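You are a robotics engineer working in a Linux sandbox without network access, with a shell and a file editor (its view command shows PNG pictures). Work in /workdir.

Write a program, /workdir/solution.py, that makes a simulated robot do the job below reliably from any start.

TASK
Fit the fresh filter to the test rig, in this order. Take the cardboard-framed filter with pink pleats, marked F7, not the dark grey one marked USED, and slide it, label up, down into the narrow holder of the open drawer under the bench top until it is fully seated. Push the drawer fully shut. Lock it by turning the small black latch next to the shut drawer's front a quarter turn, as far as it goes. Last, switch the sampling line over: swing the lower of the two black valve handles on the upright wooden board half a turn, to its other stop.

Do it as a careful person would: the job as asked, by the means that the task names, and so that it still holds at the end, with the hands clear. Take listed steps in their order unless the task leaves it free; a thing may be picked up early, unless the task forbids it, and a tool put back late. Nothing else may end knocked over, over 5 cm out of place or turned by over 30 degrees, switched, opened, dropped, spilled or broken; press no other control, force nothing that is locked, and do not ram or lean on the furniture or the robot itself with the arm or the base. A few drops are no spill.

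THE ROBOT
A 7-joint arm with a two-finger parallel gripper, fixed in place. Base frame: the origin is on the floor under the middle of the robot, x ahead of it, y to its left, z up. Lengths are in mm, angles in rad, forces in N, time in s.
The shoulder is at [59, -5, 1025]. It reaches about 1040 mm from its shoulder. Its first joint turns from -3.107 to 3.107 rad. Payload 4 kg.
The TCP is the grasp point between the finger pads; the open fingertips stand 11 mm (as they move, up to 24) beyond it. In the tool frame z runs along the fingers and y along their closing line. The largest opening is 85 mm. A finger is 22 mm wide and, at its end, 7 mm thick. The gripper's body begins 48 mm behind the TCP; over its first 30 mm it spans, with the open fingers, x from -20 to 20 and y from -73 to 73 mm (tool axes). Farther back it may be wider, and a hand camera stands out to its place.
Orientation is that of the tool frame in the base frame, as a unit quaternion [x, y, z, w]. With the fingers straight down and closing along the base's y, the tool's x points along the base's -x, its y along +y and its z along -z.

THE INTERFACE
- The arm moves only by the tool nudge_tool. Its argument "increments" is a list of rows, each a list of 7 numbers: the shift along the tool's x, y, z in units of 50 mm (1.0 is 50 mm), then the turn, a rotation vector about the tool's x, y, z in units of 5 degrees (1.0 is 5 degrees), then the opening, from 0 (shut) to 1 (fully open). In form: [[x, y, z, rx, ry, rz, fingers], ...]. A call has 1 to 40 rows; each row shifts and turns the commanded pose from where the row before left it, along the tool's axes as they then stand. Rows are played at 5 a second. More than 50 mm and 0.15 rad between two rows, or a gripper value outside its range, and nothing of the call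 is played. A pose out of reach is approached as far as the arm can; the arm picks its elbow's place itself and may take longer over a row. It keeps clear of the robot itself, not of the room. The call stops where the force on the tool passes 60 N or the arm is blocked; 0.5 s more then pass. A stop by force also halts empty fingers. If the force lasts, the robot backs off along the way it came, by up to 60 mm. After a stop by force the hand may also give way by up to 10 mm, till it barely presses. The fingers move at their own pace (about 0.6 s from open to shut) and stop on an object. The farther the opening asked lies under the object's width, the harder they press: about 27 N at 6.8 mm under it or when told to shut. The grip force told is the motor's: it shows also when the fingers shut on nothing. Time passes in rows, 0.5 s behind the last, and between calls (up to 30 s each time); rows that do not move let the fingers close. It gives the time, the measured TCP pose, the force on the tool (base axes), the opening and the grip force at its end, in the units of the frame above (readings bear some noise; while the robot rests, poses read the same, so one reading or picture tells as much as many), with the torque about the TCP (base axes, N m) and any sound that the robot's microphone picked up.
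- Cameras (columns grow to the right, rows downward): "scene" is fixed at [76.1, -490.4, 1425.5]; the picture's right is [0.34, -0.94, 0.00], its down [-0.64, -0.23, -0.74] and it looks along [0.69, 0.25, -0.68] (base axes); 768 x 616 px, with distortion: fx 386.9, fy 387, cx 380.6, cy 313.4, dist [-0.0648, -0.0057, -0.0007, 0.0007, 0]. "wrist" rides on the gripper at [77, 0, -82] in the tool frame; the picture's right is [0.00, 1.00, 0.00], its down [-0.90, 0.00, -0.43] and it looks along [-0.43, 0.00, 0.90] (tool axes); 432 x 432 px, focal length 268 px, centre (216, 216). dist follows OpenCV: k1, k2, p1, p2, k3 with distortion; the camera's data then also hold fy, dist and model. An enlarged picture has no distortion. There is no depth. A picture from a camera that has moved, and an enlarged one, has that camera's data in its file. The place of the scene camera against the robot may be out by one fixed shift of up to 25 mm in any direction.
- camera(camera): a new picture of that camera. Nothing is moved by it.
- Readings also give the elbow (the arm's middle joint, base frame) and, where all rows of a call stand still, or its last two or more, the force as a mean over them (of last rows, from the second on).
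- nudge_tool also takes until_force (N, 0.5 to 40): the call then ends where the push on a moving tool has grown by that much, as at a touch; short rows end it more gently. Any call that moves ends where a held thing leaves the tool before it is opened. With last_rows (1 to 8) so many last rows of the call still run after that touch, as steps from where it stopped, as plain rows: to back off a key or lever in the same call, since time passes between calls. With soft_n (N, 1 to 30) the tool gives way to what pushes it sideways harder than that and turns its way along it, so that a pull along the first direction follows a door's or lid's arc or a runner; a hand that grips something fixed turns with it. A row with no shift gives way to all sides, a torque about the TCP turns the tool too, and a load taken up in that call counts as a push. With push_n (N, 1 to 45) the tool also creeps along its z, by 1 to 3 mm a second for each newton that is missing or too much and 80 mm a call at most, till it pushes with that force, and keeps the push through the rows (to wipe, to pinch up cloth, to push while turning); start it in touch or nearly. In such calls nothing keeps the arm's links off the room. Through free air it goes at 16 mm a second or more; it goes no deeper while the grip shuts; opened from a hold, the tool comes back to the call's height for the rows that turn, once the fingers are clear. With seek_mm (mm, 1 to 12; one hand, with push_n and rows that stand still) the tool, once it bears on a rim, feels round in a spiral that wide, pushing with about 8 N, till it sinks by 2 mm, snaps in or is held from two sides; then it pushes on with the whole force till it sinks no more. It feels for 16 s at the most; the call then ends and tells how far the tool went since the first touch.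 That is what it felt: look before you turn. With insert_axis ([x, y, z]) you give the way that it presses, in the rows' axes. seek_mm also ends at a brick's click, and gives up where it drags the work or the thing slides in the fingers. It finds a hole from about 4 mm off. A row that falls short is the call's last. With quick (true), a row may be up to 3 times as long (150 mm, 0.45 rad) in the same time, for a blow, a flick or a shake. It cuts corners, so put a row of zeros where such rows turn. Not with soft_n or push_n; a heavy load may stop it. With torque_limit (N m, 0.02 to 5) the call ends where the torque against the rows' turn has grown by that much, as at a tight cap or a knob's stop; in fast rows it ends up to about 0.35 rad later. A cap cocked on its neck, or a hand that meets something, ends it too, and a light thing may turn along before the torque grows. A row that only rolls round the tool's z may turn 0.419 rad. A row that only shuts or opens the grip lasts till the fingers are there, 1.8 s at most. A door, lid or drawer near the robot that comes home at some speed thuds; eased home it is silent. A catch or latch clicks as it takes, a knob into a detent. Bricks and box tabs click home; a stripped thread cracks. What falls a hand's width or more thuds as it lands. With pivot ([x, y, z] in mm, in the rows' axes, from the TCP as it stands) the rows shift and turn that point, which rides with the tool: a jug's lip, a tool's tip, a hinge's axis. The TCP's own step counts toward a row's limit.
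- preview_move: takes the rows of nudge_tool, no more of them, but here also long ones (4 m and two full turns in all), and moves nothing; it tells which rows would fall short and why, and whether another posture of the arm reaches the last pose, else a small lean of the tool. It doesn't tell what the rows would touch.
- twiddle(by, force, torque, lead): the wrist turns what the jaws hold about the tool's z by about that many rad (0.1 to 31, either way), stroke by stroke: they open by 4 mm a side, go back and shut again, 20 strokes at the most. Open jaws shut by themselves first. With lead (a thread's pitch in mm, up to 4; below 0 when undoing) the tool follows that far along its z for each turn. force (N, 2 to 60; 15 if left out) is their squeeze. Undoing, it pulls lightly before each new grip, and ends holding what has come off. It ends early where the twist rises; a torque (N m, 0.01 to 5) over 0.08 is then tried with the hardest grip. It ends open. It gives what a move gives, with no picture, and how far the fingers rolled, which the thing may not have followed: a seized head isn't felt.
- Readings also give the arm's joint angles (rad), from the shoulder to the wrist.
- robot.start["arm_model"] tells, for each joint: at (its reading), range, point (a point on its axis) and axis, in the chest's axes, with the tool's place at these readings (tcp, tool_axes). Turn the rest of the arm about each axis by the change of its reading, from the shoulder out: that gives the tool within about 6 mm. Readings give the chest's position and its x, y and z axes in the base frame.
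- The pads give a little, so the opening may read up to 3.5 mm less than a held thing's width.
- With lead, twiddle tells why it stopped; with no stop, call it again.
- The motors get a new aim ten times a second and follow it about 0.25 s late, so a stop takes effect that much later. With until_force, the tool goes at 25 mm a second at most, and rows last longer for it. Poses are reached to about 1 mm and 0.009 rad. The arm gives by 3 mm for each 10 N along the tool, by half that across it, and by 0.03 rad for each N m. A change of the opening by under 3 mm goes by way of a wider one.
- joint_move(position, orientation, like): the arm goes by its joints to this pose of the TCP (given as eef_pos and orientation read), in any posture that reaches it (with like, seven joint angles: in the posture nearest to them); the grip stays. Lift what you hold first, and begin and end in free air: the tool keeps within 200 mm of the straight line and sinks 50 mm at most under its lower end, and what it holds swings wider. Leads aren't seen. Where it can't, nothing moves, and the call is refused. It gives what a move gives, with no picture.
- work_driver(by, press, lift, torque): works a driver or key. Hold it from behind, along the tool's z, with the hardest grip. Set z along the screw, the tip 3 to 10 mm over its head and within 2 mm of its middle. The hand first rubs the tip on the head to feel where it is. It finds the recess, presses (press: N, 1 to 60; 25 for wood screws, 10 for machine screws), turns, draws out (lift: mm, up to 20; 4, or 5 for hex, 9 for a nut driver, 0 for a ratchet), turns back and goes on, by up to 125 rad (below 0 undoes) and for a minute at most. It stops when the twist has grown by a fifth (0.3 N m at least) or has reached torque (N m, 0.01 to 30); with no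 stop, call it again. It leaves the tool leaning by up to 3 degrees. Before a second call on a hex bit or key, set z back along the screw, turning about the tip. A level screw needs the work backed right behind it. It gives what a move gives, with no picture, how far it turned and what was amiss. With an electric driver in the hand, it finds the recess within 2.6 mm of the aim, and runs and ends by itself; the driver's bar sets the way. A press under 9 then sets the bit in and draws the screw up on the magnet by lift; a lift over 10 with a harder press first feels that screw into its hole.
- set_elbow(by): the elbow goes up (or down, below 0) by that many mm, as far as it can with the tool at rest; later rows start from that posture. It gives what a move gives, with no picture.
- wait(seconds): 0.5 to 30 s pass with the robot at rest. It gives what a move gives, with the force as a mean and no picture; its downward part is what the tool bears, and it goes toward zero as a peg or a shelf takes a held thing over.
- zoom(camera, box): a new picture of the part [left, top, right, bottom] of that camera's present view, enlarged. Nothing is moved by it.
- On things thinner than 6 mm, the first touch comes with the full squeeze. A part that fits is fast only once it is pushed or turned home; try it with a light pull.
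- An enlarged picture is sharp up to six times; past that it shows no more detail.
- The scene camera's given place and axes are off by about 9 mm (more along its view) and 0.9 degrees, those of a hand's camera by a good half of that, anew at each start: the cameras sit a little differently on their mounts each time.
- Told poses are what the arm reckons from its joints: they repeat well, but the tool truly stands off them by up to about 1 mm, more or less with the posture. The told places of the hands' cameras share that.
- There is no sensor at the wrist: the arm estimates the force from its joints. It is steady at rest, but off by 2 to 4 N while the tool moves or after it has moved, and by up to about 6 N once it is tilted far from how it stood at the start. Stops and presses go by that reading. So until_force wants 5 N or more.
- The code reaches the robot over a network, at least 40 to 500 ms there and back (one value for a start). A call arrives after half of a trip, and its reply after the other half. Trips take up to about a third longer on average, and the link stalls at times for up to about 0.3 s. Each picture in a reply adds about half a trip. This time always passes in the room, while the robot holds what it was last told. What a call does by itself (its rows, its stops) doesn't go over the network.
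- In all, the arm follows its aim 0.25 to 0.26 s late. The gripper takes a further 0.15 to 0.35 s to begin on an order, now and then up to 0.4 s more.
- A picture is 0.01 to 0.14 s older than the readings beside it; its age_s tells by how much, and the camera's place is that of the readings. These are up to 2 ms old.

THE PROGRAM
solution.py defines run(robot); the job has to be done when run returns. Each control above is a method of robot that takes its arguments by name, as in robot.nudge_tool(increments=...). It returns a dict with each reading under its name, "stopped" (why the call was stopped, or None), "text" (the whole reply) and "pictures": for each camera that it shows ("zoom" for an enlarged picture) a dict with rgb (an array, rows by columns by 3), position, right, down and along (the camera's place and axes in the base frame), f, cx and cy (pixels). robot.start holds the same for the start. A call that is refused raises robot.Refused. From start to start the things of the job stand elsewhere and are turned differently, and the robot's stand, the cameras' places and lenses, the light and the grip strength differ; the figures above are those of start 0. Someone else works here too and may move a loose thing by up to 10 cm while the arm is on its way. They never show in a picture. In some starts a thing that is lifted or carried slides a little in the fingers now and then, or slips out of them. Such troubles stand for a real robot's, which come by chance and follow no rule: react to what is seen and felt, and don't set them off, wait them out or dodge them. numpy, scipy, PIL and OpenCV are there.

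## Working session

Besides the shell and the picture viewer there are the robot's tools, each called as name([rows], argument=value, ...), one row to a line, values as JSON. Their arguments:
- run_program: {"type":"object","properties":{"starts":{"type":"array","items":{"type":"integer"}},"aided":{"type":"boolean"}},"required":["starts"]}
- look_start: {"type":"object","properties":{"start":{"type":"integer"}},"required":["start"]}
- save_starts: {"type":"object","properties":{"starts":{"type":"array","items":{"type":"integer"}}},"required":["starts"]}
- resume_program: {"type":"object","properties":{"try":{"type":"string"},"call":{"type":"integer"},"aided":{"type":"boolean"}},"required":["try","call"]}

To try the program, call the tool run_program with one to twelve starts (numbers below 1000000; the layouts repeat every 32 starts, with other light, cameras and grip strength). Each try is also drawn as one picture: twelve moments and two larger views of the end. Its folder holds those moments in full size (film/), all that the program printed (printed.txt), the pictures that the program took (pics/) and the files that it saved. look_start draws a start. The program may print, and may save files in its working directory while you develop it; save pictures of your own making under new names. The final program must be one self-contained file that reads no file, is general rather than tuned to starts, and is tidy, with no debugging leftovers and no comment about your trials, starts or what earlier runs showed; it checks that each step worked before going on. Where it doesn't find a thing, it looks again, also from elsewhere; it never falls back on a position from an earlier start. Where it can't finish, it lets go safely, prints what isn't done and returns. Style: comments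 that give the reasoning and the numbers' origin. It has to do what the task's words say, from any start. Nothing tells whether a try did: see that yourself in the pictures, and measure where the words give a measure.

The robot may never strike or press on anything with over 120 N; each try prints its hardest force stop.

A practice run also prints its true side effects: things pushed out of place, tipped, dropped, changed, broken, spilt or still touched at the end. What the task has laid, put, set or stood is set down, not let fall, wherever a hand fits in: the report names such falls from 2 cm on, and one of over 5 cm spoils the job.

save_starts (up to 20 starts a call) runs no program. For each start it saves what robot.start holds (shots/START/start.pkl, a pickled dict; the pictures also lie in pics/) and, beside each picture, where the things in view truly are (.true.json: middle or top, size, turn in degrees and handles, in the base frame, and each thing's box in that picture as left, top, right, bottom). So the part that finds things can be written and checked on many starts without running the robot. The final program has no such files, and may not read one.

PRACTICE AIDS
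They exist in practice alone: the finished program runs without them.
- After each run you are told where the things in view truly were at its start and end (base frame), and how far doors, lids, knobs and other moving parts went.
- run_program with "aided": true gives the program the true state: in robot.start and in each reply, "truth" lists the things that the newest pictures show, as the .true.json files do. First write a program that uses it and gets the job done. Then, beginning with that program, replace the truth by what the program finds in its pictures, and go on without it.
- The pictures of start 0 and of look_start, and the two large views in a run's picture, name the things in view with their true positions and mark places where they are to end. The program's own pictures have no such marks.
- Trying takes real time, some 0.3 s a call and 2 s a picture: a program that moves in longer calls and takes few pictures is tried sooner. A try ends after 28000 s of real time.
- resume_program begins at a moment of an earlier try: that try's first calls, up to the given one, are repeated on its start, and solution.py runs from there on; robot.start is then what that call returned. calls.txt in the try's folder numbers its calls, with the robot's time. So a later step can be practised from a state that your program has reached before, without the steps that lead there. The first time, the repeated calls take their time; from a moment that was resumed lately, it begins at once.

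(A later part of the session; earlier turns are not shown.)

View /workdir/pics/m0.png

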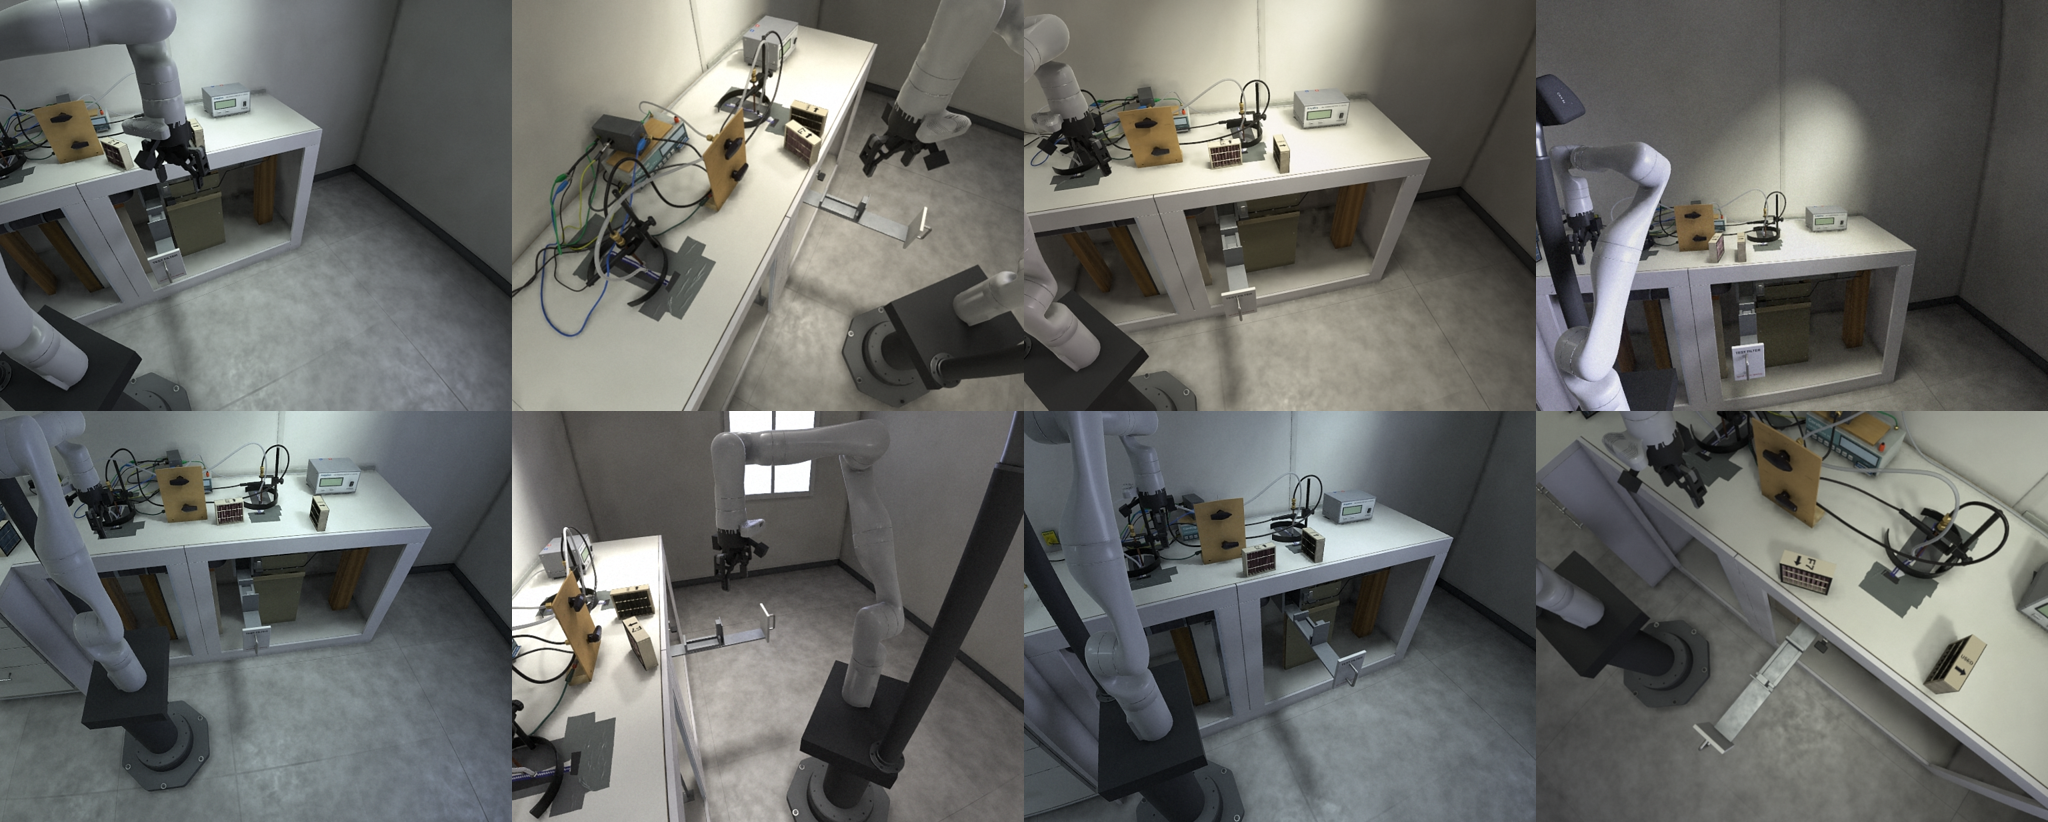

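```bash
cd /workdir; cat > truth.py <<'E'
import pickle,json,numpy as np
def load(s):
    d=pickle.load(open(f'shots/{s}/start.pkl','rb'))
    T={}
    for c in('scene','wrist'):
        for t in json.load(open(f'shots/{s}/pics/000_{c}.true.json'))['things']: T[t['name']]=t
    return d,T
def rig(T):
    L=T['drawer latch']; v=np.array(L['axis'],float); v/=np.linalg.norm(v)
    u=np.array([v[1],-v[0],0]); o=np.array(L['pivot'],float); o[2]=0
    return o,np.array([u,v,[0,0,1]]).T
E
cat > tab.py <<'E'
from truth import *
np.set_printoptions(precision=0,suppress=True)
for s in range(32):
    d,T=load(s); o,R=rig(T); f=lambda p:R.T@(np.array(p)-o)
    yaw=np.degrees(np.arctan2(R[1,0],R[0,0]))
    F=T['fine filter']; C=T.get('clogged filter')
    print(s,'yaw',round(yaw,1),'rob',f([0,0,0])[:2],'eef',f(d['eef_pos']),'cam',f(d['pictures']['scene']['position']),'F',f(F['centre']),(F['yaw']-round(yaw))%360,F['tilt'],'C',(f(C['centre'])[:2],(C['yaw']-round(yaw))%360) if C else None,'v',f(T['lower sample valve']['pivot']),T['lower sample valve']['now'],T['drawer latch']['now'],T['filter drawer']['now'],f(T['filter drawer']['handles'][0]))
A={}
for s in range(32):
    d,T=load(s); o,R=rig(T); f=lambda p:R.T@(np.array(p)-o)
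    for n,t in T.items():
        A.setdefault(n,[]).append(np.r_[f(t.get('centre',t.get('top'))),t.get('size',[0,0,0])[:2], (t.get('size',[0,0,0])+[0])[2]])
np.set_printoptions(precision=1,suppress=True)
for n,a in A.items(): print(n,len(a),np.mean(a,0),np.std(a,0)[:3])
E
python3 tab.py
```

```text
0 yaw -45.0 rob [-416. -632.] eef [  20. -454. 1112.] cam [ -15. -925. 1426.] F [-140.   71.  950.] 33.0 0 C None v [-288.  186.  972.] -90.0 90.0 390.0 [ -76. -424.  750.]
1 yaw -45.0 rob [-316. -633.] eef [-254. -177. 1155.] cam [-722. -129. 1579.] F [-70.  63. 950.] 339.0 0 C (array([45., 87.]), 0.0) v [-288.  185.  972.] -90.0 90.0 390.0 [ -76. -425.  750.]
2 yaw -45.0 rob [-566. -482.] eef [-380. -155. 1150.] cam [ -64. -880. 1585.] F [-36. 134. 950.] 92.0 0 C None v [-288.  186.  972.] -90.0 90.0 390.0 [ -76. -424.  750.]
3 yaw -0.0 rob [-466. -582.] eef [-563. -218. 1086.] cam [  -60. -1046.  1441.] F [-189.   99.  950.] 349.0 0 C None v [-288.  186.  972.] -90.0 90.0 390.0 [ -76. -424.  750.]
4 yaw -0.0 rob [-566. -482.] eef [-529. -107. 1086.] cam [-162. -959. 1581.] F [-106.  156.  950.] 95.0 0 C None v [-288.  186.  972.] -90.0 90.0 390.0 [ -76. -424.  750.]
5 yaw -45.0 rob [-566. -583.] eef [-300. -224. 1087.] cam [-961.  -97. 1429.] F [-321.   57.  950.] 111.0 0 C (array([-85.,  88.]), 0.0) v [-288.  186.  972.] -90.0 90.0 390.0 [ -76. -425.  750.]
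6 yaw -0.0 rob [-716. -332.] eef [-505.   57. 1087.] cam [-484. -806. 1426.] F [-199.   54.  950.] 95.0 0 C None v [-288.  186.  972.] -90.0 90.0 390.0 [ -76. -424.  750.]
7 yaw -90.0 rob [-616. -432.] eef [-400.  -10. 1086.] cam [  27. -203. 1575.] F [-121.   58.  950.] 291.0 0 C None v [-288.  186.  972.] -90.0 90.0 390.0 [ -76. -424.  750.]
8 yaw -0.0 rob [-466. -482.] eef [-219. -198. 1132.] cam [  -77. -1100.  1435.] F [ -1. 135. 950.] 114.0 0 C None v [-288.  186.  972.] -90.0 90.0 390.0 [ -76. -424.  750.]
9 yaw -45.0 rob [-416. -632.] eef [-463. -259. 1185.] cam [ -39. -923. 1428.] F [-40. 113. 950.] 0.0 0 C None v [-288.  186.  972.] -90.0 90.0 390.0 [ -76. -424.  750.]
10 yaw -135.0 rob [-216. -633.] eef [  53. -370. 1122.] cam [-826. -684. 1591.] F [134.  82. 950.] 207.0 0 C None v [-288.  186.  972.] -90.0 90.0 390.0 [ -76. -425.  750.]
11 yaw -45.0 rob [-616. -432.] eef [-510.   15. 1086.] cam [-128. -829. 1586.] F [-201.   59.  950.] 222.0 0 C None v [-288.  186.  972.] -90.0 90.0 390.0 [ -76. -424.  750.]
12 yaw -0.0 rob [-466. -582.] eef [-148. -381. 1197.] cam [ -236. -1205.  1427.] F [-183.  126.  950.] 105.0 0 C None v [-288.  186.  972.] -90.0 90.0 390.0 [ -76. -424.  750.]
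13 yaw -45.0 rob [-316. -633.] eef [-358. -259. 1144.] cam [-711. -131. 1588.] F [-255.   69.  950.] 226.0 0 C None v [-288.  185.  972.] -90.0 90.0 390.0 [ -76. -425.  750.]
14 yaw -90.0 rob [-266. -682.] eef [  43. -467. 1166.] cam [ 218. -613. 1423.] F [ 29. 119. 950.] 306.0 0 C None v [-288.  186.  972.] -90.0 90.0 390.0 [ -76. -424.  750.]
15 yaw -45.0 rob [-316. -633.] eef [ -15. -337. 1163.] cam [ 295. -687. 1428.] F [-58.  51. 950.] 292.0 0 C None v [-288.  185.  972.] -90.0 90.0 390.0 [ -76. -425.  750.]
16 yaw -45.0 rob [-416. -632.] eef [-528. -273. 1167.] cam [ 193. -902. 1437.] F [-74.  96. 950.] 128.0 0 C None v [-288.  186.  972.] -90.0 90.0 390.0 [ -76. -424.  750.]
17 yaw -45.0 rob [-516. -433.] eef [-452.  -62. 1215.] cam [ 208. -587. 1427.] F [-296.  105.  950.] 261.0 0 C None v [-288.  185.  972.] -90.0 90.0 390.0 [ -76. -424.  750.]
18 yaw -0.0 rob [-616. -432.] eef [-484.  -80. 1197.] cam [-212. -900. 1591.] F [-119.   86.  950.] 193.0 0 C None v [-288.  186.  972.] -90.0 90.0 390.0 [ -76. -424.  750.]
19 yaw -90.0 rob [-616. -532.] eef [-478. -182. 1161.] cam [  12. -471. 1422.] F [-157.  132.  950.] 173.0 0 C None v [-288.  186.  972.] -90.0 90.0 390.0 [ -76. -424.  750.]
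20 yaw -90.0 rob [-516. -482.] eef [-268.  -95. 1122.] cam [ 112.  -84. 1420.] F [-340.   76.  950.] 220.0 0 C (array([-85.,  88.]), 0.0) v [-288.  186.  972.] -90.0 90.0 390.0 [ -76. -424.  750.]
21 yaw -45.0 rob [-266. -683.] eef [  90. -437. 1154.] cam [ 347. -736. 1588.] F [-130.  137.  950.] 127.0 0 C None v [-288.  185.  972.] -90.0 90.0 390.0 [ -76. -425.  750.]
22 yaw -45.0 rob [-316. -633.] eef [ -23. -396. 1168.] cam [-712. -140. 1586.] F [-288.  120.  950.] 253.0 0 C None v [-288.  185.  972.] -90.0 90.0 390.0 [ -76. -425.  750.]
23 yaw -45.0 rob [-316. -633.] eef [-201. -275. 1155.] cam [ 414. -780. 1431.] F [-366.  108.  950.] 100.0 0 C None v [-288.  185.  972.] -90.0 90.0 390.0 [ -76. -425.  750.]
24 yaw -45.0 rob [-416. -632.] eef [-413. -256. 1145.] cam [   86. -1022.  1597.] F [-314.   55.  950.] 270.0 0 C None v [-288.  186.  972.] -90.0 90.0 390.0 [ -76. -424.  750.]
25 yaw -45.0 rob [-416. -632.] eef [-213. -315. 1156.] cam [ 180. -916. 1426.] F [-98. 102. 950.] 141.0 0 C None v [-288.  186.  972.] -90.0 90.0 390.0 [ -76. -424.  750.]
26 yaw -45.0 rob [-316. -633.] eef [-454. -283. 1126.] cam [ 291. -907. 1429.] F [-107.  127.  950.] 277.0 0 C None v [-288.  185.  972.] -90.0 90.0 390.0 [ -76. -425.  750.]
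27 yaw -45.0 rob [-316. -633.] eef [-426. -273. 1199.] cam [ 412. -780. 1592.] F [-303.   64.  950.] 226.0 0 C None v [-288.  185.  972.] -90.0 90.0 390.0 [ -76. -425.  750.]
28 yaw -0.0 rob [-466. -583.] eef [-333. -231. 1171.] cam [  -65. -1058.  1582.] F [-274.   63.  950.] 8.0 0 C None v [-288.  185.  972.] -90.0 90.0 390.0 [ -76. -425.  750.]
29 yaw -45.0 rob [-266. -683.] eef [-141. -328. 1167.] cam [-538.  -62. 1432.] F [-235.  120.  950.] 69.0 0 C None v [-288.  185.  972.] -90.0 90.0 390.0 [ -76. -425.  750.]
30 yaw -45.0 rob [-615. -433.] eef [-243. -164. 1129.] cam [ 108. -591. 1424.] F [-296.   82.  950.] 206.0 0 C (array([-33.,  87.]), 0.0) v [-287.  185.  972.] -90.0 90.0 390.0 [ -75. -424.  750.]
31 yaw -0.0 rob [-516. -533.] eef [-545. -158. 1178.] cam [ -299. -1150.  1592.] F [-54.  63. 950.] 159.0 0 C None v [-288.  185.  972.] -90.0 90.0 390.0 [ -76. -425.  750.]
fine filter 32 [-162.7   93.2  950.    36.   120.   100. ] [119.8  30.5   0. ]
filter drawer 32 [ -67.3 -215.7  717.     0.     0.     0. ] [0.4 0.5 0. ]
drawer latch 32 [  0.  -11.3 755.    0.    0.    0. ] [0.  0.2 0. ]
lower sample valve 32 [-278.3  170.4  972.     0.     0.     0. ] [0.3 0.6 0. ]
holder in the filter drawer 31 [ -66.  -117.3  695.    42.   126.     0. ] [0.3 0.5 0. ]
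upper pressure valve 17 [-295.   169.9 1089.     0.     0.     0. ] [0.3 0.4 0. ]
valve board 11 [-292.   216.7 1018.   180.    60.   236. ] [0.2 0.5 0. ]
clogged filter 4 [-39.6  87.4 950.   36.  120.  100. ] [53.   0.4  0. ]
board earth clip 7 [-377.   221.7  946.    50.    31.    34. ] [0.1 0.3 0. ]
upstream pressure tube 9 [-562.1  235.9 1090.     0.     0.     0. ] [0.3 0.2 0. ]
upstream sample tube 9 [-480.6  265.9 1074.     0.     0.     0. ] [0.4 0.4 0. ]
upstream clamp knob 6 [-526.1  275.8 1006.     0.     0.     0. ] [0.3 0.3 0. ]
upstream probe carriage 6 [-579.   287.7  993.     0.     0.     0. ] [0.1 0.6 0. ]
board earth lead 5 [-470.1  269.8  913.     0.     0.     0. ] [0.1 0.3 0. ]
upstream probe stand 4 [-623.  306. 1025.  178.  196.  251.] [0.  0.1 0. ]
upstream earth clip 2 [-653.  295.  997.  126.   33.   22.] [0. 0. 0.]
valve earth lead 2 [-433.7  389.8 1000.     0.     0.     0. ] [0.3 0.2 0. ]
diluter tube 2 [-288.  338. 1004.    0.    0.    0.] [0. 0. 0.]
downstream earth lead 2 [-158.  286.  995.    0.    0.    0.] [0. 0. 0.]
blue lead 1 [-661.9  408.7  958.     0.     0.     0. ] [0. 0. 0.]
downstream pressure tube 1 [ -36.  241. 1099.    0.    0.    0.] [0. 0. 0.]
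downstream sample tube 1 [  13.  237. 1041.    0.    0.    0.] [0. 0. 0.]
```

View /workdir/pics/m1.png

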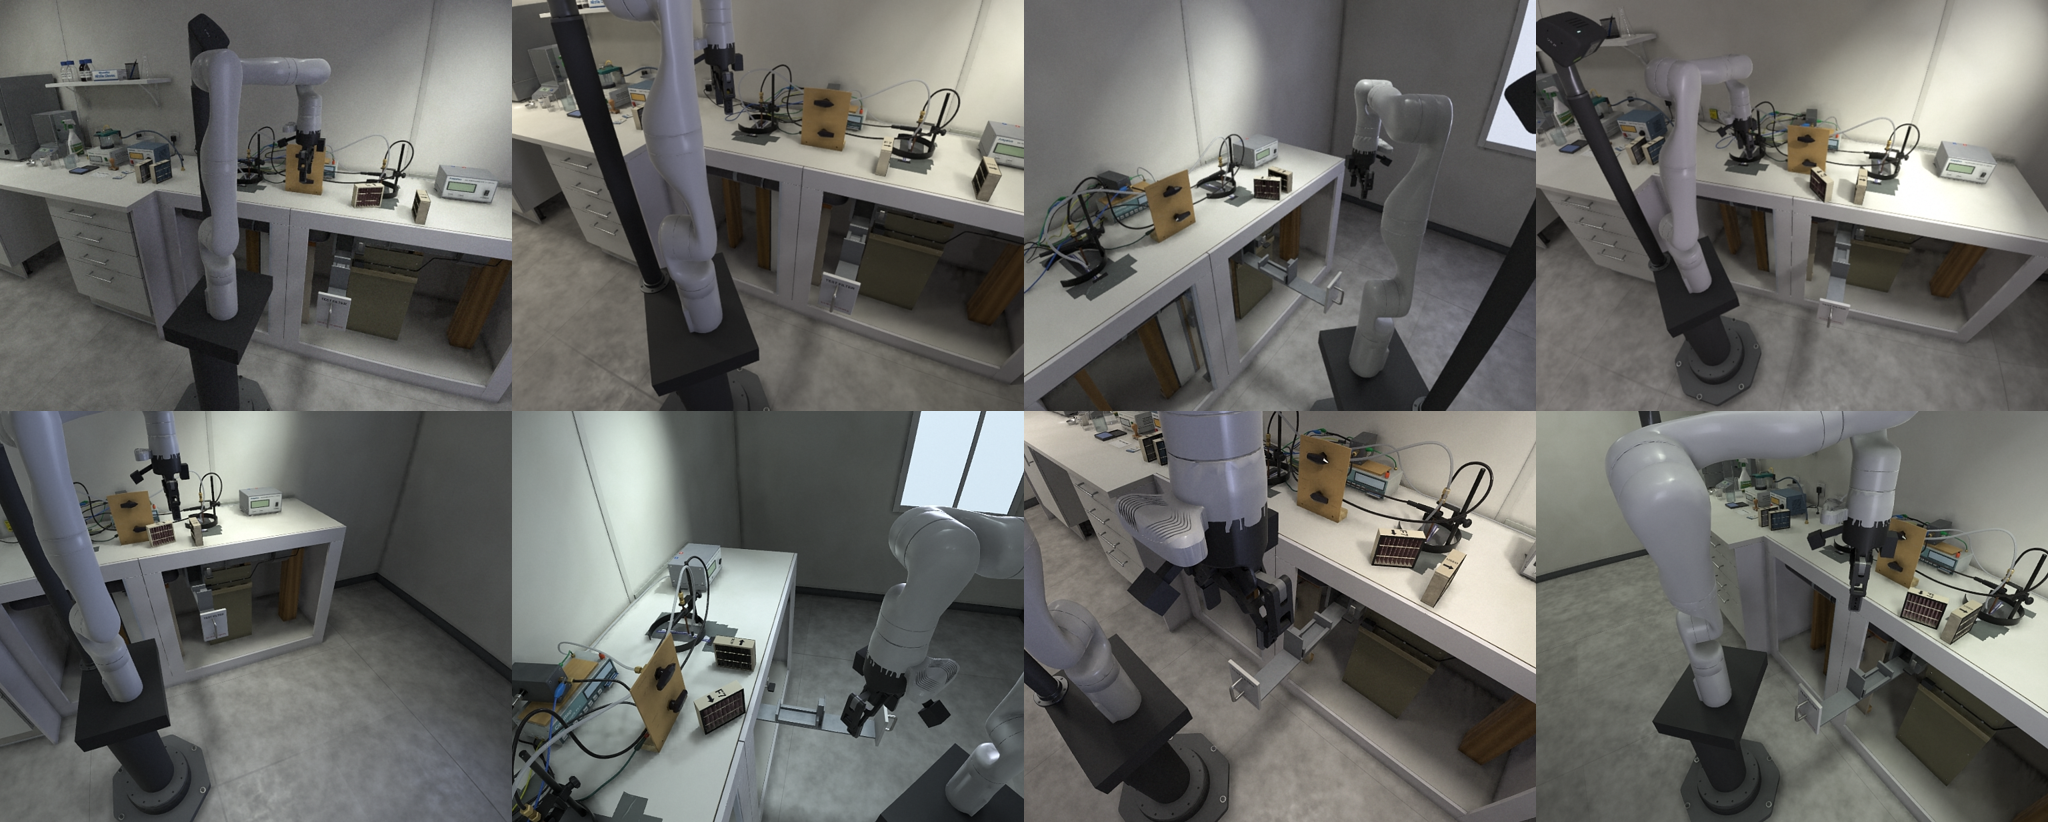

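View /workdir/pics/m2.png

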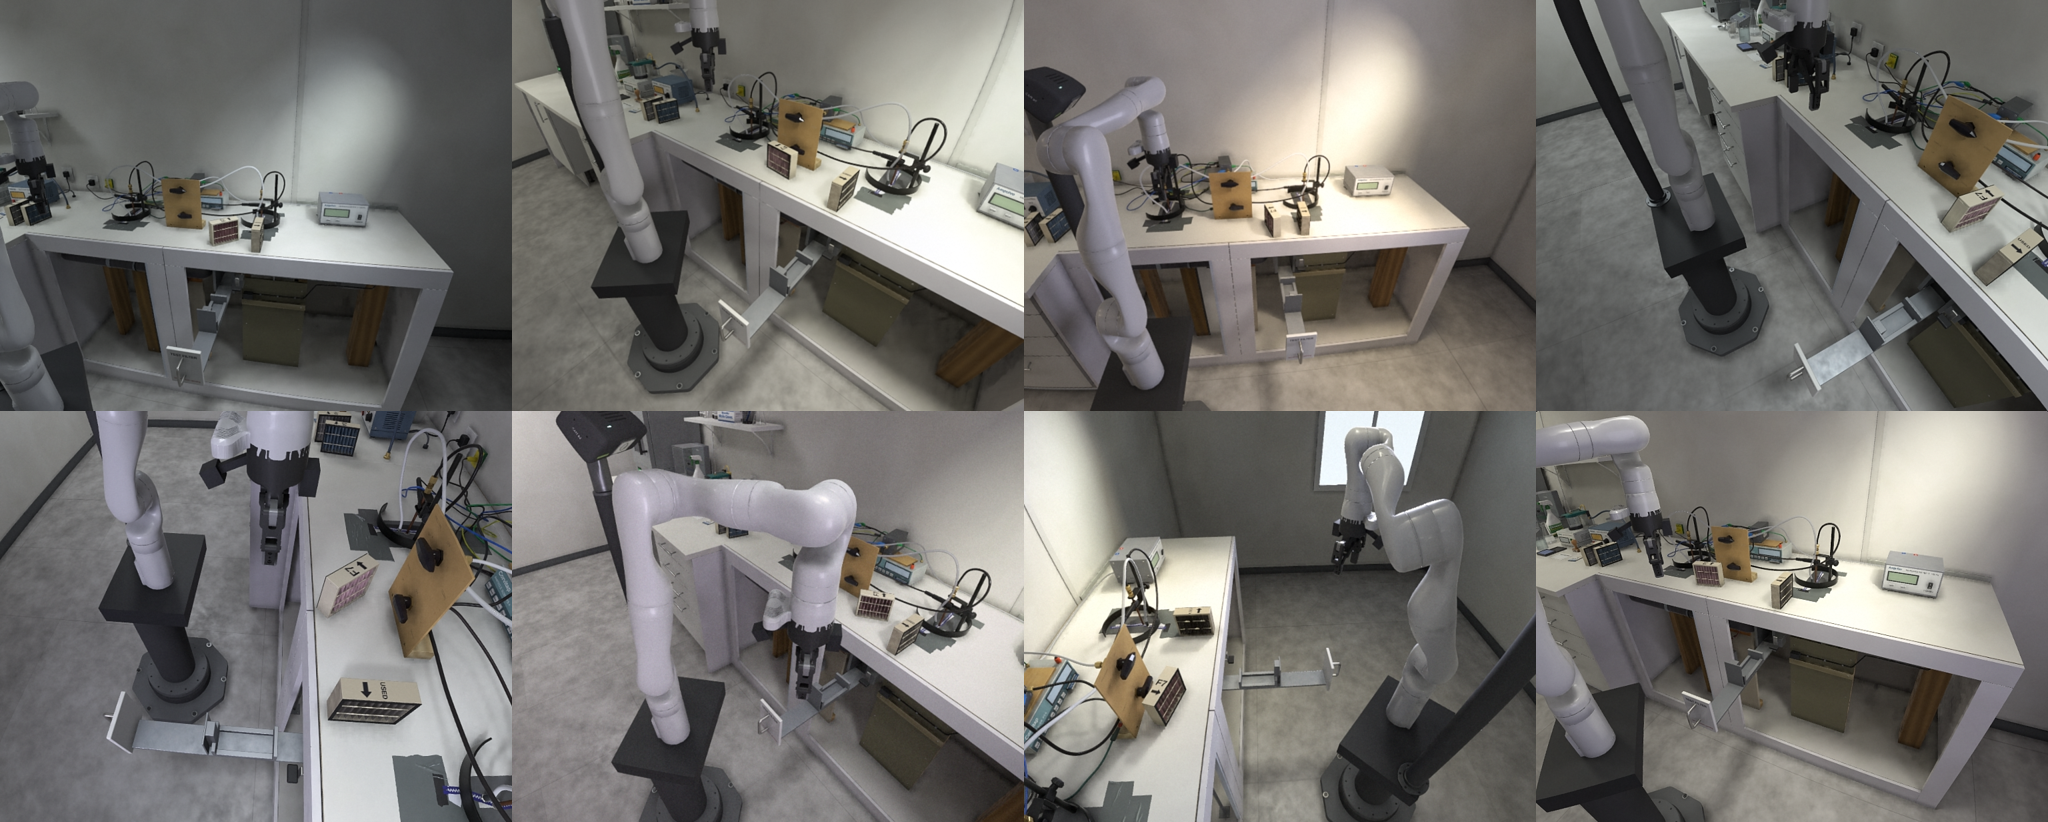

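View /workdir/pics/m3.png

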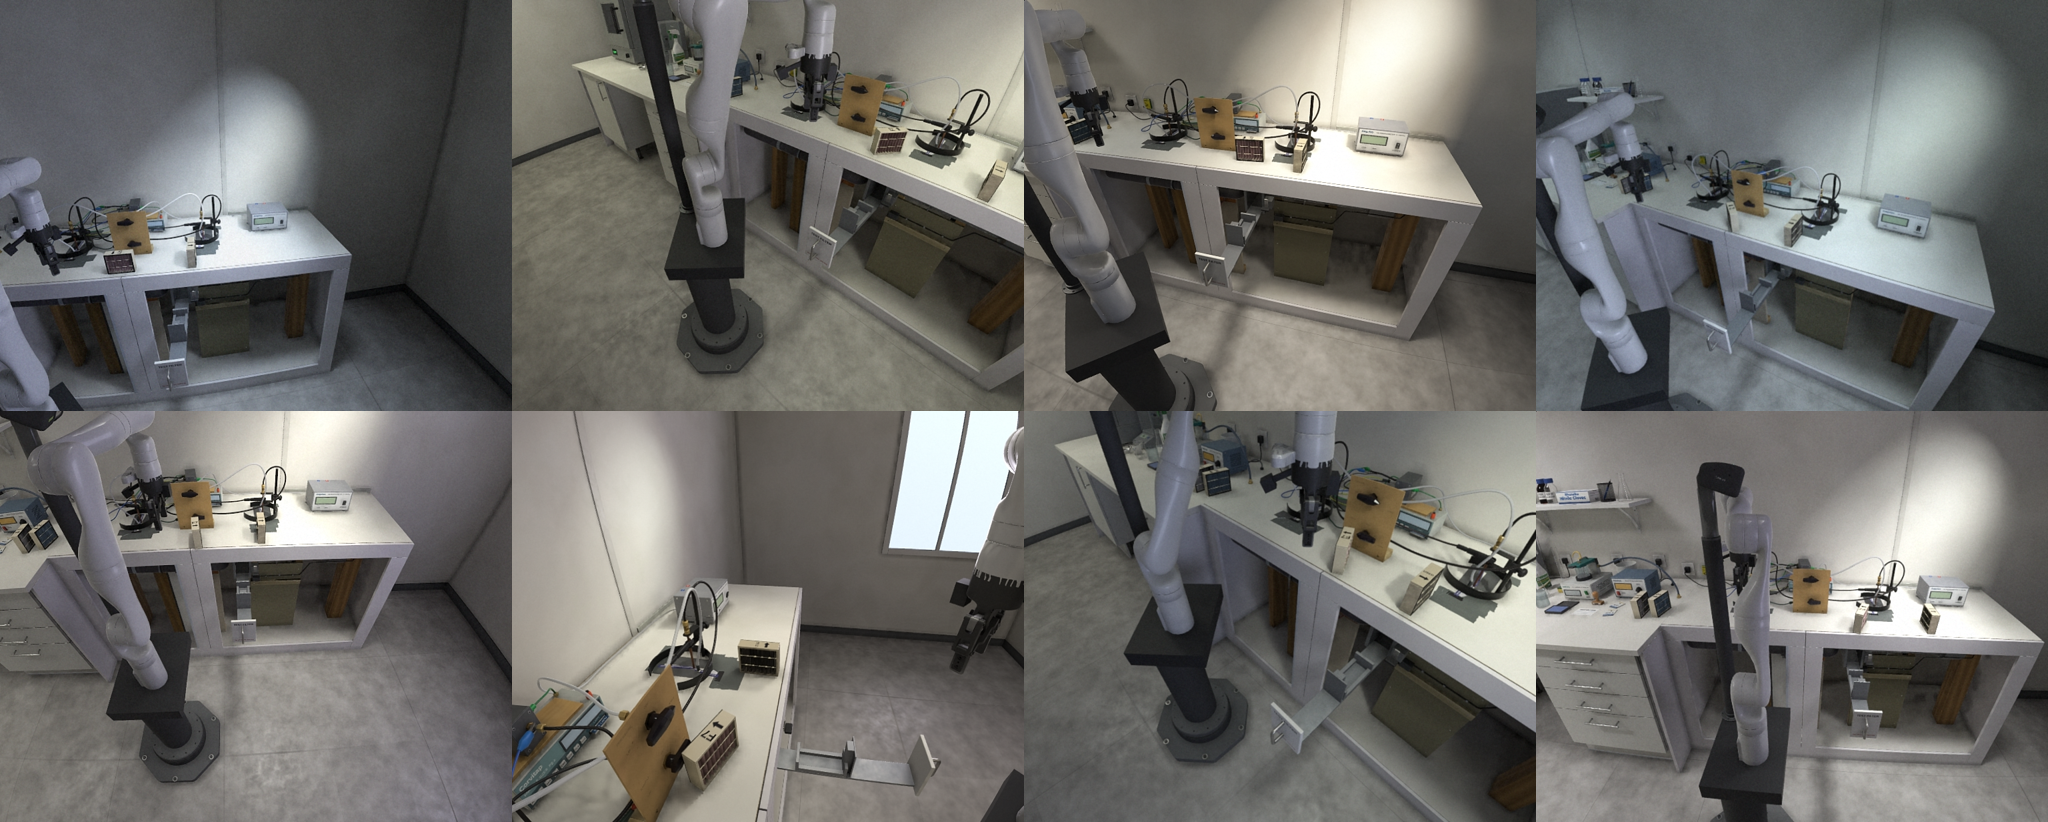

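```bash
cd /workdir; cat > lib0.py <<'E'
import numpy as np, pickle, time
from scipy.spatial.transform import Rotation as Rot
from PIL import Image
np.set_printoptions(precision=1,suppress=True,linewidth=200)
def unit(v): v=np.array(v,float); return v/np.linalg.norm(v)
def frame(z,x):
    z=unit(z); x=np.array(x,float); x=unit(x-z*(x@z)); return np.array([x,np.cross(z,x),z]).T
CAM_P=np.array([77.,0,-82]); CAM_R=np.array([[0,1,0],[-0.9029,0,-0.4299],[-0.4299,0,0.9029]]).T
class A:
    def __init__(s,robot):
        s.r=robot; s.take(robot.start); s.n=0
        s.T={}
        s.truth(robot.start)
    def truth(s,d):
        t=d.get('truth')
        if t is None: return
        if isinstance(t,dict): t=t.get('things',t)
        for x in t: s.T[x['name']]=x
    def rig(s):
        L=s.T['drawer latch']; v=unit(L['axis']); u=np.array([v[1],-v[0],0]); s.o=np.array(L['pivot'],float); s.o[2]=0
        s.Q=np.array([u,v,[0,0,1]]).T
    def P(s,*p): return s.o+s.Q@np.array(p,float).ravel()
    def D(s,*p): return s.Q@np.array(p,float).ravel()
    def loc(s,p): return s.Q.T@(np.array(p)-s.o)
    def take(s,d):
        s.d=d; s.p=np.array(d['eef_pos']); s.R=Rot.from_quat(d['orientation']).as_matrix(); s.q=np.array(d['joint angles'])
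        if not hasattr(s,'g'): s.g=1.0
        return d
    def rows(s,p,R,g=None,step=40,ang=0.13):
        g=s.g if g is None else g
        rv=Rot.from_matrix(s.R.T@R).as_rotvec()
        n=int(max(1,np.ceil(np.linalg.norm(p-s.p)/step),np.ceil(np.linalg.norm(rv)/ang)))
        out=[];Rc=s.R
        for i in range(n):
            out.append([*(Rc.T@(p-s.p)/n/50),*(rv/n/np.radians(5)),g]); Rc=Rc@Rot.from_rotvec(rv/n).as_matrix()
        return [[float(x) for x in r] for r in out]
    def go(s,p,R=None,g=None,step=40,ang=0.13,hold=0,**k):
        R=s.R if R is None else R
        rows=s.rows(np.array(p,float),R,g,step,ang)
        if g is not None: s.g=g
        rows+=[[0,0,0,0,0,0,s.g]]*hold
        for i in range(0,len(rows),40):
            d=s.take(s.r.nudge_tool(increments=rows[i:i+40],**k))
            if d['stopped']: break
        s.show('go',p,R)
        return d
    def show(s,w,p=None,R=None):
        d=s.d
        print(w,'t',d['time_s'],'at',s.loc(s.p),'err',None if p is None else s.Q.T@(s.p-p),None if R is None else round(Rot.from_matrix(s.R.T@R).magnitude(),3),'F',s.Q.T@np.array(d['contact_force']),'M',np.round(s.Q.T@np.array(d['moment']),2).tolist(),'op',d['opening'],d['gripper_force'],'q',np.round(s.q,2).tolist(),'elb',s.loc(d['elbow']),d['stopped'],[ (k,v) for k,v in d.items() if 'sound' in k])
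    def jm(s,p,R,like=None):
        k={} if like is None else {'like':[float(x) for x in like]}
        d=s.take(s.r.joint_move(position=[float(x) for x in p],orientation=Rot.from_matrix(R).as_quat().tolist(),**k)); s.show('jm',p,R); return d
    def campose(s,c,t,up):
        a=unit(np.array(t)-c); dn=-np.array(up,float); dn=unit(dn-a*(dn@a)); Rc=np.array([np.cross(dn,a),dn,a]).T
        R=Rot.from_matrix(Rc@CAM_R.T).as_matrix(); return c-R@CAM_P,R
    def pic(s,name,cam='wrist',box=None):
        d=s.r.camera(camera=cam) if box is None else s.r.zoom(camera=cam,box=box)
        s.truth(d)
        p=d['pictures'][cam if box is None else 'zoom']
        pickle.dump(dict(pic=p,o=s.o,Q=s.Q,p=s.p,R=s.R,truth=d.get('truth')),open(f'x_{name}.pkl','wb'))
        Image.fromarray(p['rgb']).save(f'x_{name}.png'); return p
E
cat > e1.py <<'E'
def run(robot):
    a=A(robot); print(robot.start['truth']); a.rig(); a.show('start')
    Z=np.array([0,0,1.])
    def view(name,c,t,up):
        p,R=a.campose(a.P(c),a.P(t),a.D(up)); d=a.go(p,R); a.pic(name); return d
    d=view('top',(-66,-250,1200),(-66,-100,720),(0,-1,0)); print(d['text'], list(d['pictures']) if 'pictures' in d else None)
    a.pic('top_z',box=[108,108,324,324])
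    view('hold',(-66,-230,1010),(-66,-117,720),(0,-1,0))
    a.pic('hold_z',box=[108,108,324,324])
    a.pic('scene_a','scene')
    a.pic('scene_z','scene',box=[150,230,400,460])
    view('front',(-66,-420,1010),(-66,-380,750),(0,-1,0))
    view('filt',(-140,-30,1250),(-140,71,1000),(0,-1,0))
    a.pic('filt_z',box=[108,108,324,324])
    a.pic('scene_b','scene',box=[50,50,350,300])
    view('valve',(-288,-120,1180),(-288,180,1000),(0,-1,0))
    a.pic('valve_z',box=[108,108,324,324])
    a.pic('scene_c','scene',box=[0,50,300,300])
E
cat lib0.py e1.py > solution.py
```

```text
(no output)
```

run_program(starts=[0], aided=true)

```text
start 0: the program ran to its end; ended at 19 s after 18 calls; force stops 0; side effects: none; picture: runs/004_start0/film.png
truly, at the start (base frame, mm): fine filter middle [692.0, 302.0, 950.0], turned -12.0 degrees; filter drawer middle [541.0, 48.0, 717.0], slid to 390.0 (shut 0.0, open 390.0); drawer latch middle [733.0, 145.0, 755.0], turned to 90.0 degrees (shut 0.0, open 90.0); lower sample valve middle [665.0, 471.0, 972.0], turned to -90.0 degrees (shut -90.0, open 90.0)
truly, at the end (base frame, mm): fine filter middle [692.0, 302.0, 950.0], turned -12.0 degrees; filter drawer middle [541.0, 48.0, 717.0], slid to 390.0 (shut 0.0, open 390.0); drawer latch middle [733.0, 145.0, 755.0], turned to 90.0 degrees (shut 0.0, open 90.0); lower sample valve middle [665.0, 471.0, 972.0], turned to -90.0 degrees (shut -90.0, open 90.0); upper pressure valve middle [653.0, 482.0, 1089.0], turned to 90.0 degrees (shut -90.0, open 90.0); valve board middle [688.0, 513.0, 1018.0], turned -45.0 degrees; board earth clip middle [631.0, 576.0, 946.0], turned -45.0 degrees; upstream sample tube middle [589.0, 681.0, 1074.0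]; downstream pressure tube middle [886.0, 349.0, 1099.0]; downstream earth lead middle [831.0, 467.0, 995.0]; upstream pressure tube middle [510.0, 718.0, 1090.0]; upstream clamp knob middle [564.0, 720.0, 1006.0], turned to 0.0 degrees (shut 0.0, open 180.0); downstream sample tube middle [918.0, 311.0, 1041.0]; board earth lead middle [599.0, 676.0, 913.0]; upstream probe carriage middle [535.0, 766.0, 993.0], slid to -0.0 (shut -20.0, open 40.0)
truly, parts that move: filter drawer slides from 0 (shut) to 390 (open) mm: 390 at the start, 390 to 390 on the way, 390 at the end; drawer latch turns from 0 (shut) to 90 (open) degrees: 90 at the start, 90 to 90 on the way, 90 at the end; lower sample valve turns from -90 (shut) to 90 (open) degrees: -90 at the start, -90 to -90 on the way, -90 at the end; upper pressure valve turns from -90 (shut) to 90 (open) degrees: 90 at the start, 90 to 90 on the way, 90 at the end; downstream probe carriage slides from -20 (shut) to 40 (open) mm: -0 at the start, -0 to -0 on the way, -0 at the end; downstream clamp knob turns from 0 (shut) to 180 (open) degrees: 0 at the start, 0 to 0 on the way, 0 at the end; upstream clamp knob turns from 0 (shut) to 180 (open) degrees: 0 at the start, 0 to 0 on the way, 0 at the end; upstream probe carriage slides from -20 (shut) to 40 (open) mm: -0 at the start, -0 to -0 on the way, -0 at the end
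[{'name': 'fine filter', 'centre': [692.0, 302.0, 950.0], 'size': [36.0, 120.0, 100.0], 'yaw': -12.0, 'tilt': 0, 'foot_top_z': [900.0, 1000.0]}, {'name': 'filter drawer', 'centre': [541.0, 48.0, 717.0], 'handles': [[388.0, -93.0, 750.0]], 'moves': 'slides', 'axis': [-0.71, -0.71, 0.0], 'now': 390.0, 'shut_open': [0.0, 390.0]}, {'name': 'drawer latch', 'centre': [733.0, 145.0, 755.0], 'handles': [[729.0, 141.0, 750.0]], 'moves': 'turns', 'axis': [0.71, 0.71, 0.0], 'pivot': [741.0, 153.0, 750.0], 'now': 90.0, 'shut_open': [0.0, 90.0]}, {'name': 'lower sample valve', 'centre': [665.0, 471.0, 972.0], 'handles': [[667.0, 461.0, 972.0]], 'moves': 'turns', 'axis': [0.71, 0.71, 0.0], 'pivot': [669.0, 488.0, 972.0], 'now': -90.0, 'shut_open': [-90.0, 90.0]}]
start t 0.0 at [  20.2 -454.  1112.5] err None None F [0. 0. 0.] M [0.0, 0.0, 0.0] op 85.0 0.1 q [-0.1, 0.25, 0.48, 1.37, -0.12, 1.54, -2.56] elb [-285.5 -525.9 1431.1] None []
go t 3.0 at [ -64.5 -185.8 1108.4] err [ 1.5 -0.5  0.4] 0.003 F [ 0.5  1.3 -0.5] M [0.02, 0.02, 0.16] op 85.0 0.1 q [0.28, 0.58, 0.24, 0.87, -0.04, 1.81, -2.44] elb [-256.7 -388.2 1375. ] None []
time_s: 3.0
eef_pos: [564.0, 67.2, 1108.4]
orientation: [-0.381, 0.922, -0.026, -0.065]
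contact_force: [1.3, 0.6, -0.5]
moment: [0.03, 0.0, 0.16]
opening: 85.0
gripper_force: 0.1
joint angles: [0.284, 0.583, 0.241, 0.871, -0.042, 1.81, -2.442]
elbow: [285.0, 60.0, 1375.0]
joints allow a turn about the tool's z of: [0.698, -5.934]
chest position: [-0.1, -0.0, 1024.9]
chest axes: [[1.0, 0.0, 0.0], [0.0, 1.0, 0.0], [0.0, 0.0, 1.0]] []
go t 6.4 at [ -66.4 -159.3  922.8] err [-0.4 -0.1  0.2] 0.002 F [ 0.6 -0.6 -0.5] M [0.1, 0.27, 0.08] op 85.0 0.0 q [0.3, 0.66, 0.2, 1.32, -0.08, 1.22, -2.46] elb [-246.6 -362.6 1355.8] None []
go t 10.4 at [ -66.2 -370.2  909. ] err [-0.2 -0.4 -0.3] 0.005 F [-0.1 -1.  -0.3] M [0.33, -0.14, 0.24] op 85.0 0.0 q [0.21, 0.47, 0.3, 1.79, 0.09, 1.09, -2.33] elb [-265.2 -431.8 1399. ] None []
go t 13.8 at [-121.1  -60.9 1097.3] err [  18.9 -102.8  -66.2] 0.059 F [-0.1 -0.8 -1.7] M [-0.11, -0.04, 0.23] op 85.0 0.0 q [0.38, 0.89, 0.08, 0.31, -0.01, 2.05, -2.68] elb [-238.9 -292.7 1289.9] None []
go t 17.9 at [-287.4   -8.4 1154.7] err [0.6 2.1 0.4] 0.01 F [ 0.6 -1.1 -2.6] M [0.45, -0.1, -0.01] op 85.0 0.1 q [0.56, 0.25, -0.02, 1.39, -0.13, 0.93, -2.9] elb [-345.1 -489.4 1433. ] None []
```

```bash
cd /workdir; ls . runs/004_start0 runs/004_start0/pics; cat > mont.py <<'E'
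import sys
from PIL import Image
def mont(out,files,cols,size=None):
    ims=[Image.open(f).convert('RGB') for f in files]
    if size: ims=[i.resize((size,int(size*i.height/i.width)),Image.LANCZOS) for i in ims]
    w=max(i.width for i in ims);h=max(i.height for i in ims)
    M=Image.new('RGB',(w*cols,h*((len(ims)+cols-1)//cols)))
    for k,i in enumerate(ims): M.paste(i,((k%cols)*w,(k//cols)*h))
    M.save(out)
if __name__=='__main__': mont('pics/m.png',sys.argv[3:],int(sys.argv[1]),int(sys.argv[2]))
E
cd runs/004_start0; python3 -c "
import pickle,glob
for f in sorted(glob.glob('**/x_*.pkl',recursive=True)):
    d=pickle.load(open(f,'rb'))['pic']; print(f,{k:(v if k!='rgb' else v.shape) for k,v in d.items() if k in ('f','cx','cy','rgb','position','along')})
"
```

```text
.:
e1.py
lib0.py
pics
runs
shots
solution.py
start0
tab.py
truth.py

runs/004_start0:
calls.txt
film
film.png
pics
printed.txt
solution.py
x_filt.pkl
x_filt.png
x_filt_z.pkl
x_filt_z.png
x_front.pkl
x_front.png
x_hold.pkl
x_hold.png
x_hold_z.pkl
x_hold_z.png
x_scene_a.pkl
x_scene_a.png
x_scene_b.pkl
x_scene_b.png
x_scene_c.pkl
x_scene_c.png
x_scene_z.pkl
x_scene_z.png
x_top.pkl
x_top.png
x_top_z.pkl
x_top_z.png
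x_valve.pkl
x_valve.png
x_valve_z.pkl
x_valve_z.png

runs/004_start0/pics:
000_scene.json
000_scene.png
000_wrist.json
000_wrist.png
002_wrist.json
002_wrist.png
003_zoom.json
003_zoom.png
006_wrist.json
006_wrist.png
007_zoom.json
007_zoom.png
008_scene.json
008_scene.png
009_zoom.json
009_zoom.png
011_wrist.json
011_wrist.png
014_wrist.json
014_wrist.png
015_zoom.json
015_zoom.png
016_zoom.json
016_zoom.png
018_wrist.json
018_wrist.png
019_zoom.json
019_zoom.png
020_zoom.json
020_zoom.png
x_filt.pkl {'position': array([ 565.5,  148.7, 1187.2]), 'along': array([ 0.2266,  0.2273, -0.9471]), 'f': 268.3, 'cx': 216.0, 'cy': 216.0, 'rgb': (432, 432, 3)}
x_filt_z.pkl {'position': array([ 565.5,  148.6, 1187.2]), 'along': array([ 0.2268,  0.2275, -0.947 ]), 'f': 536.5, 'cx': 216.0, 'cy': 216.0, 'rgb': (432, 432, 3)}
x_front.pkl {'position': array([ 398.1,  -97.4, 1009.3]), 'along': array([ 0.1039,  0.1106, -0.9884]), 'f': 268.3, 'cx': 216.0, 'cy': 216.0, 'rgb': (432, 432, 3)}
x_hold.pkl {'position': array([ 531.6,   37.6, 1009.7]), 'along': array([ 0.2591,  0.2557, -0.9314]), 'f': 268.3, 'cx': 216.0, 'cy': 216.0, 'rgb': (432, 432, 3)}
x_hold_z.pkl {'position': array([ 531.6,   37.6, 1009.7]), 'along': array([ 0.2591,  0.2557, -0.9314]), 'f': 536.5, 'cx': 216.0, 'cy': 216.0, 'rgb': (432, 432, 3)}
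x_scene_a.pkl {'position': array([  76.1, -490.4, 1425.5]), 'along': array([ 0.692 ,  0.253 , -0.6761]), 'f': 386.9, 'cx': 380.6, 'cy': 313.4, 'rgb': (616, 768, 3)}
x_scene_b.pkl {'position': array([  76.1, -490.4, 1425.5]), 'along': array([ 0.692 ,  0.253 , -0.6761]), 'f': 841.8, 'cx': 822.4, 'cy': 643.5, 'rgb': (614, 768, 3)}
x_scene_c.pkl {'position': array([  76.1, -490.4, 1425.5]), 'along': array([ 0.692 ,  0.253 , -0.6761]), 'f': 801.7, 'cx': 933.3, 'cy': 642.1, 'rgb': (614, 768, 3)}
x_scene_z.pkl {'position': array([  76.1, -490.4, 1425.5]), 'along': array([ 0.692 ,  0.253 , -0.6761]), 'f': 997.8, 'cx': 667.8, 'cy': 221.0, 'rgb': (614, 768, 3)}
x_top.pkl {'position': array([ 518.4,   22.2, 1199.9]), 'along': array([ 0.2122,  0.2121, -0.954 ]), 'f': 268.3, 'cx': 216.0, 'cy': 216.0, 'rgb': (432, 432, 3)}
x_top_z.pkl {'position': array([ 518.4,   22.3, 1199.8]), 'along': array([ 0.212 ,  0.212 , -0.9541]), 'f': 536.5, 'cx': 216.0, 'cy': 216.0, 'rgb': (432, 432, 3)}
x_valve.pkl {'position': array([ 453.9,  274. , 1179.8]), 'along': array([ 0.6142,  0.6016, -0.5107]), 'f': 268.3, 'cx': 216.0, 'cy': 216.0, 'rgb': (432, 432, 3)}
x_valve_z.pkl {'position': array([ 453.9,  274.1, 1179.6]), 'along': array([ 0.614 ,  0.6016, -0.5109]), 'f': 536.5, 'cx': 216.0, 'cy': 216.0, 'rgb': (432, 432, 3)}
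```

```bash
cd /workdir; r=runs/004_start0; python3 mont.py 4 500 $r/x_top.png $r/x_top_z.png $r/x_hold.png $r/x_hold_z.png $r/x_front.png $r/x_filt.png $r/x_filt_z.png $r/x_valve.png $r/x_valve_z.png $r/x_scene_z.png $r/x_scene_b.png $r/x_scene_c.png
```

```text
(no output)
```

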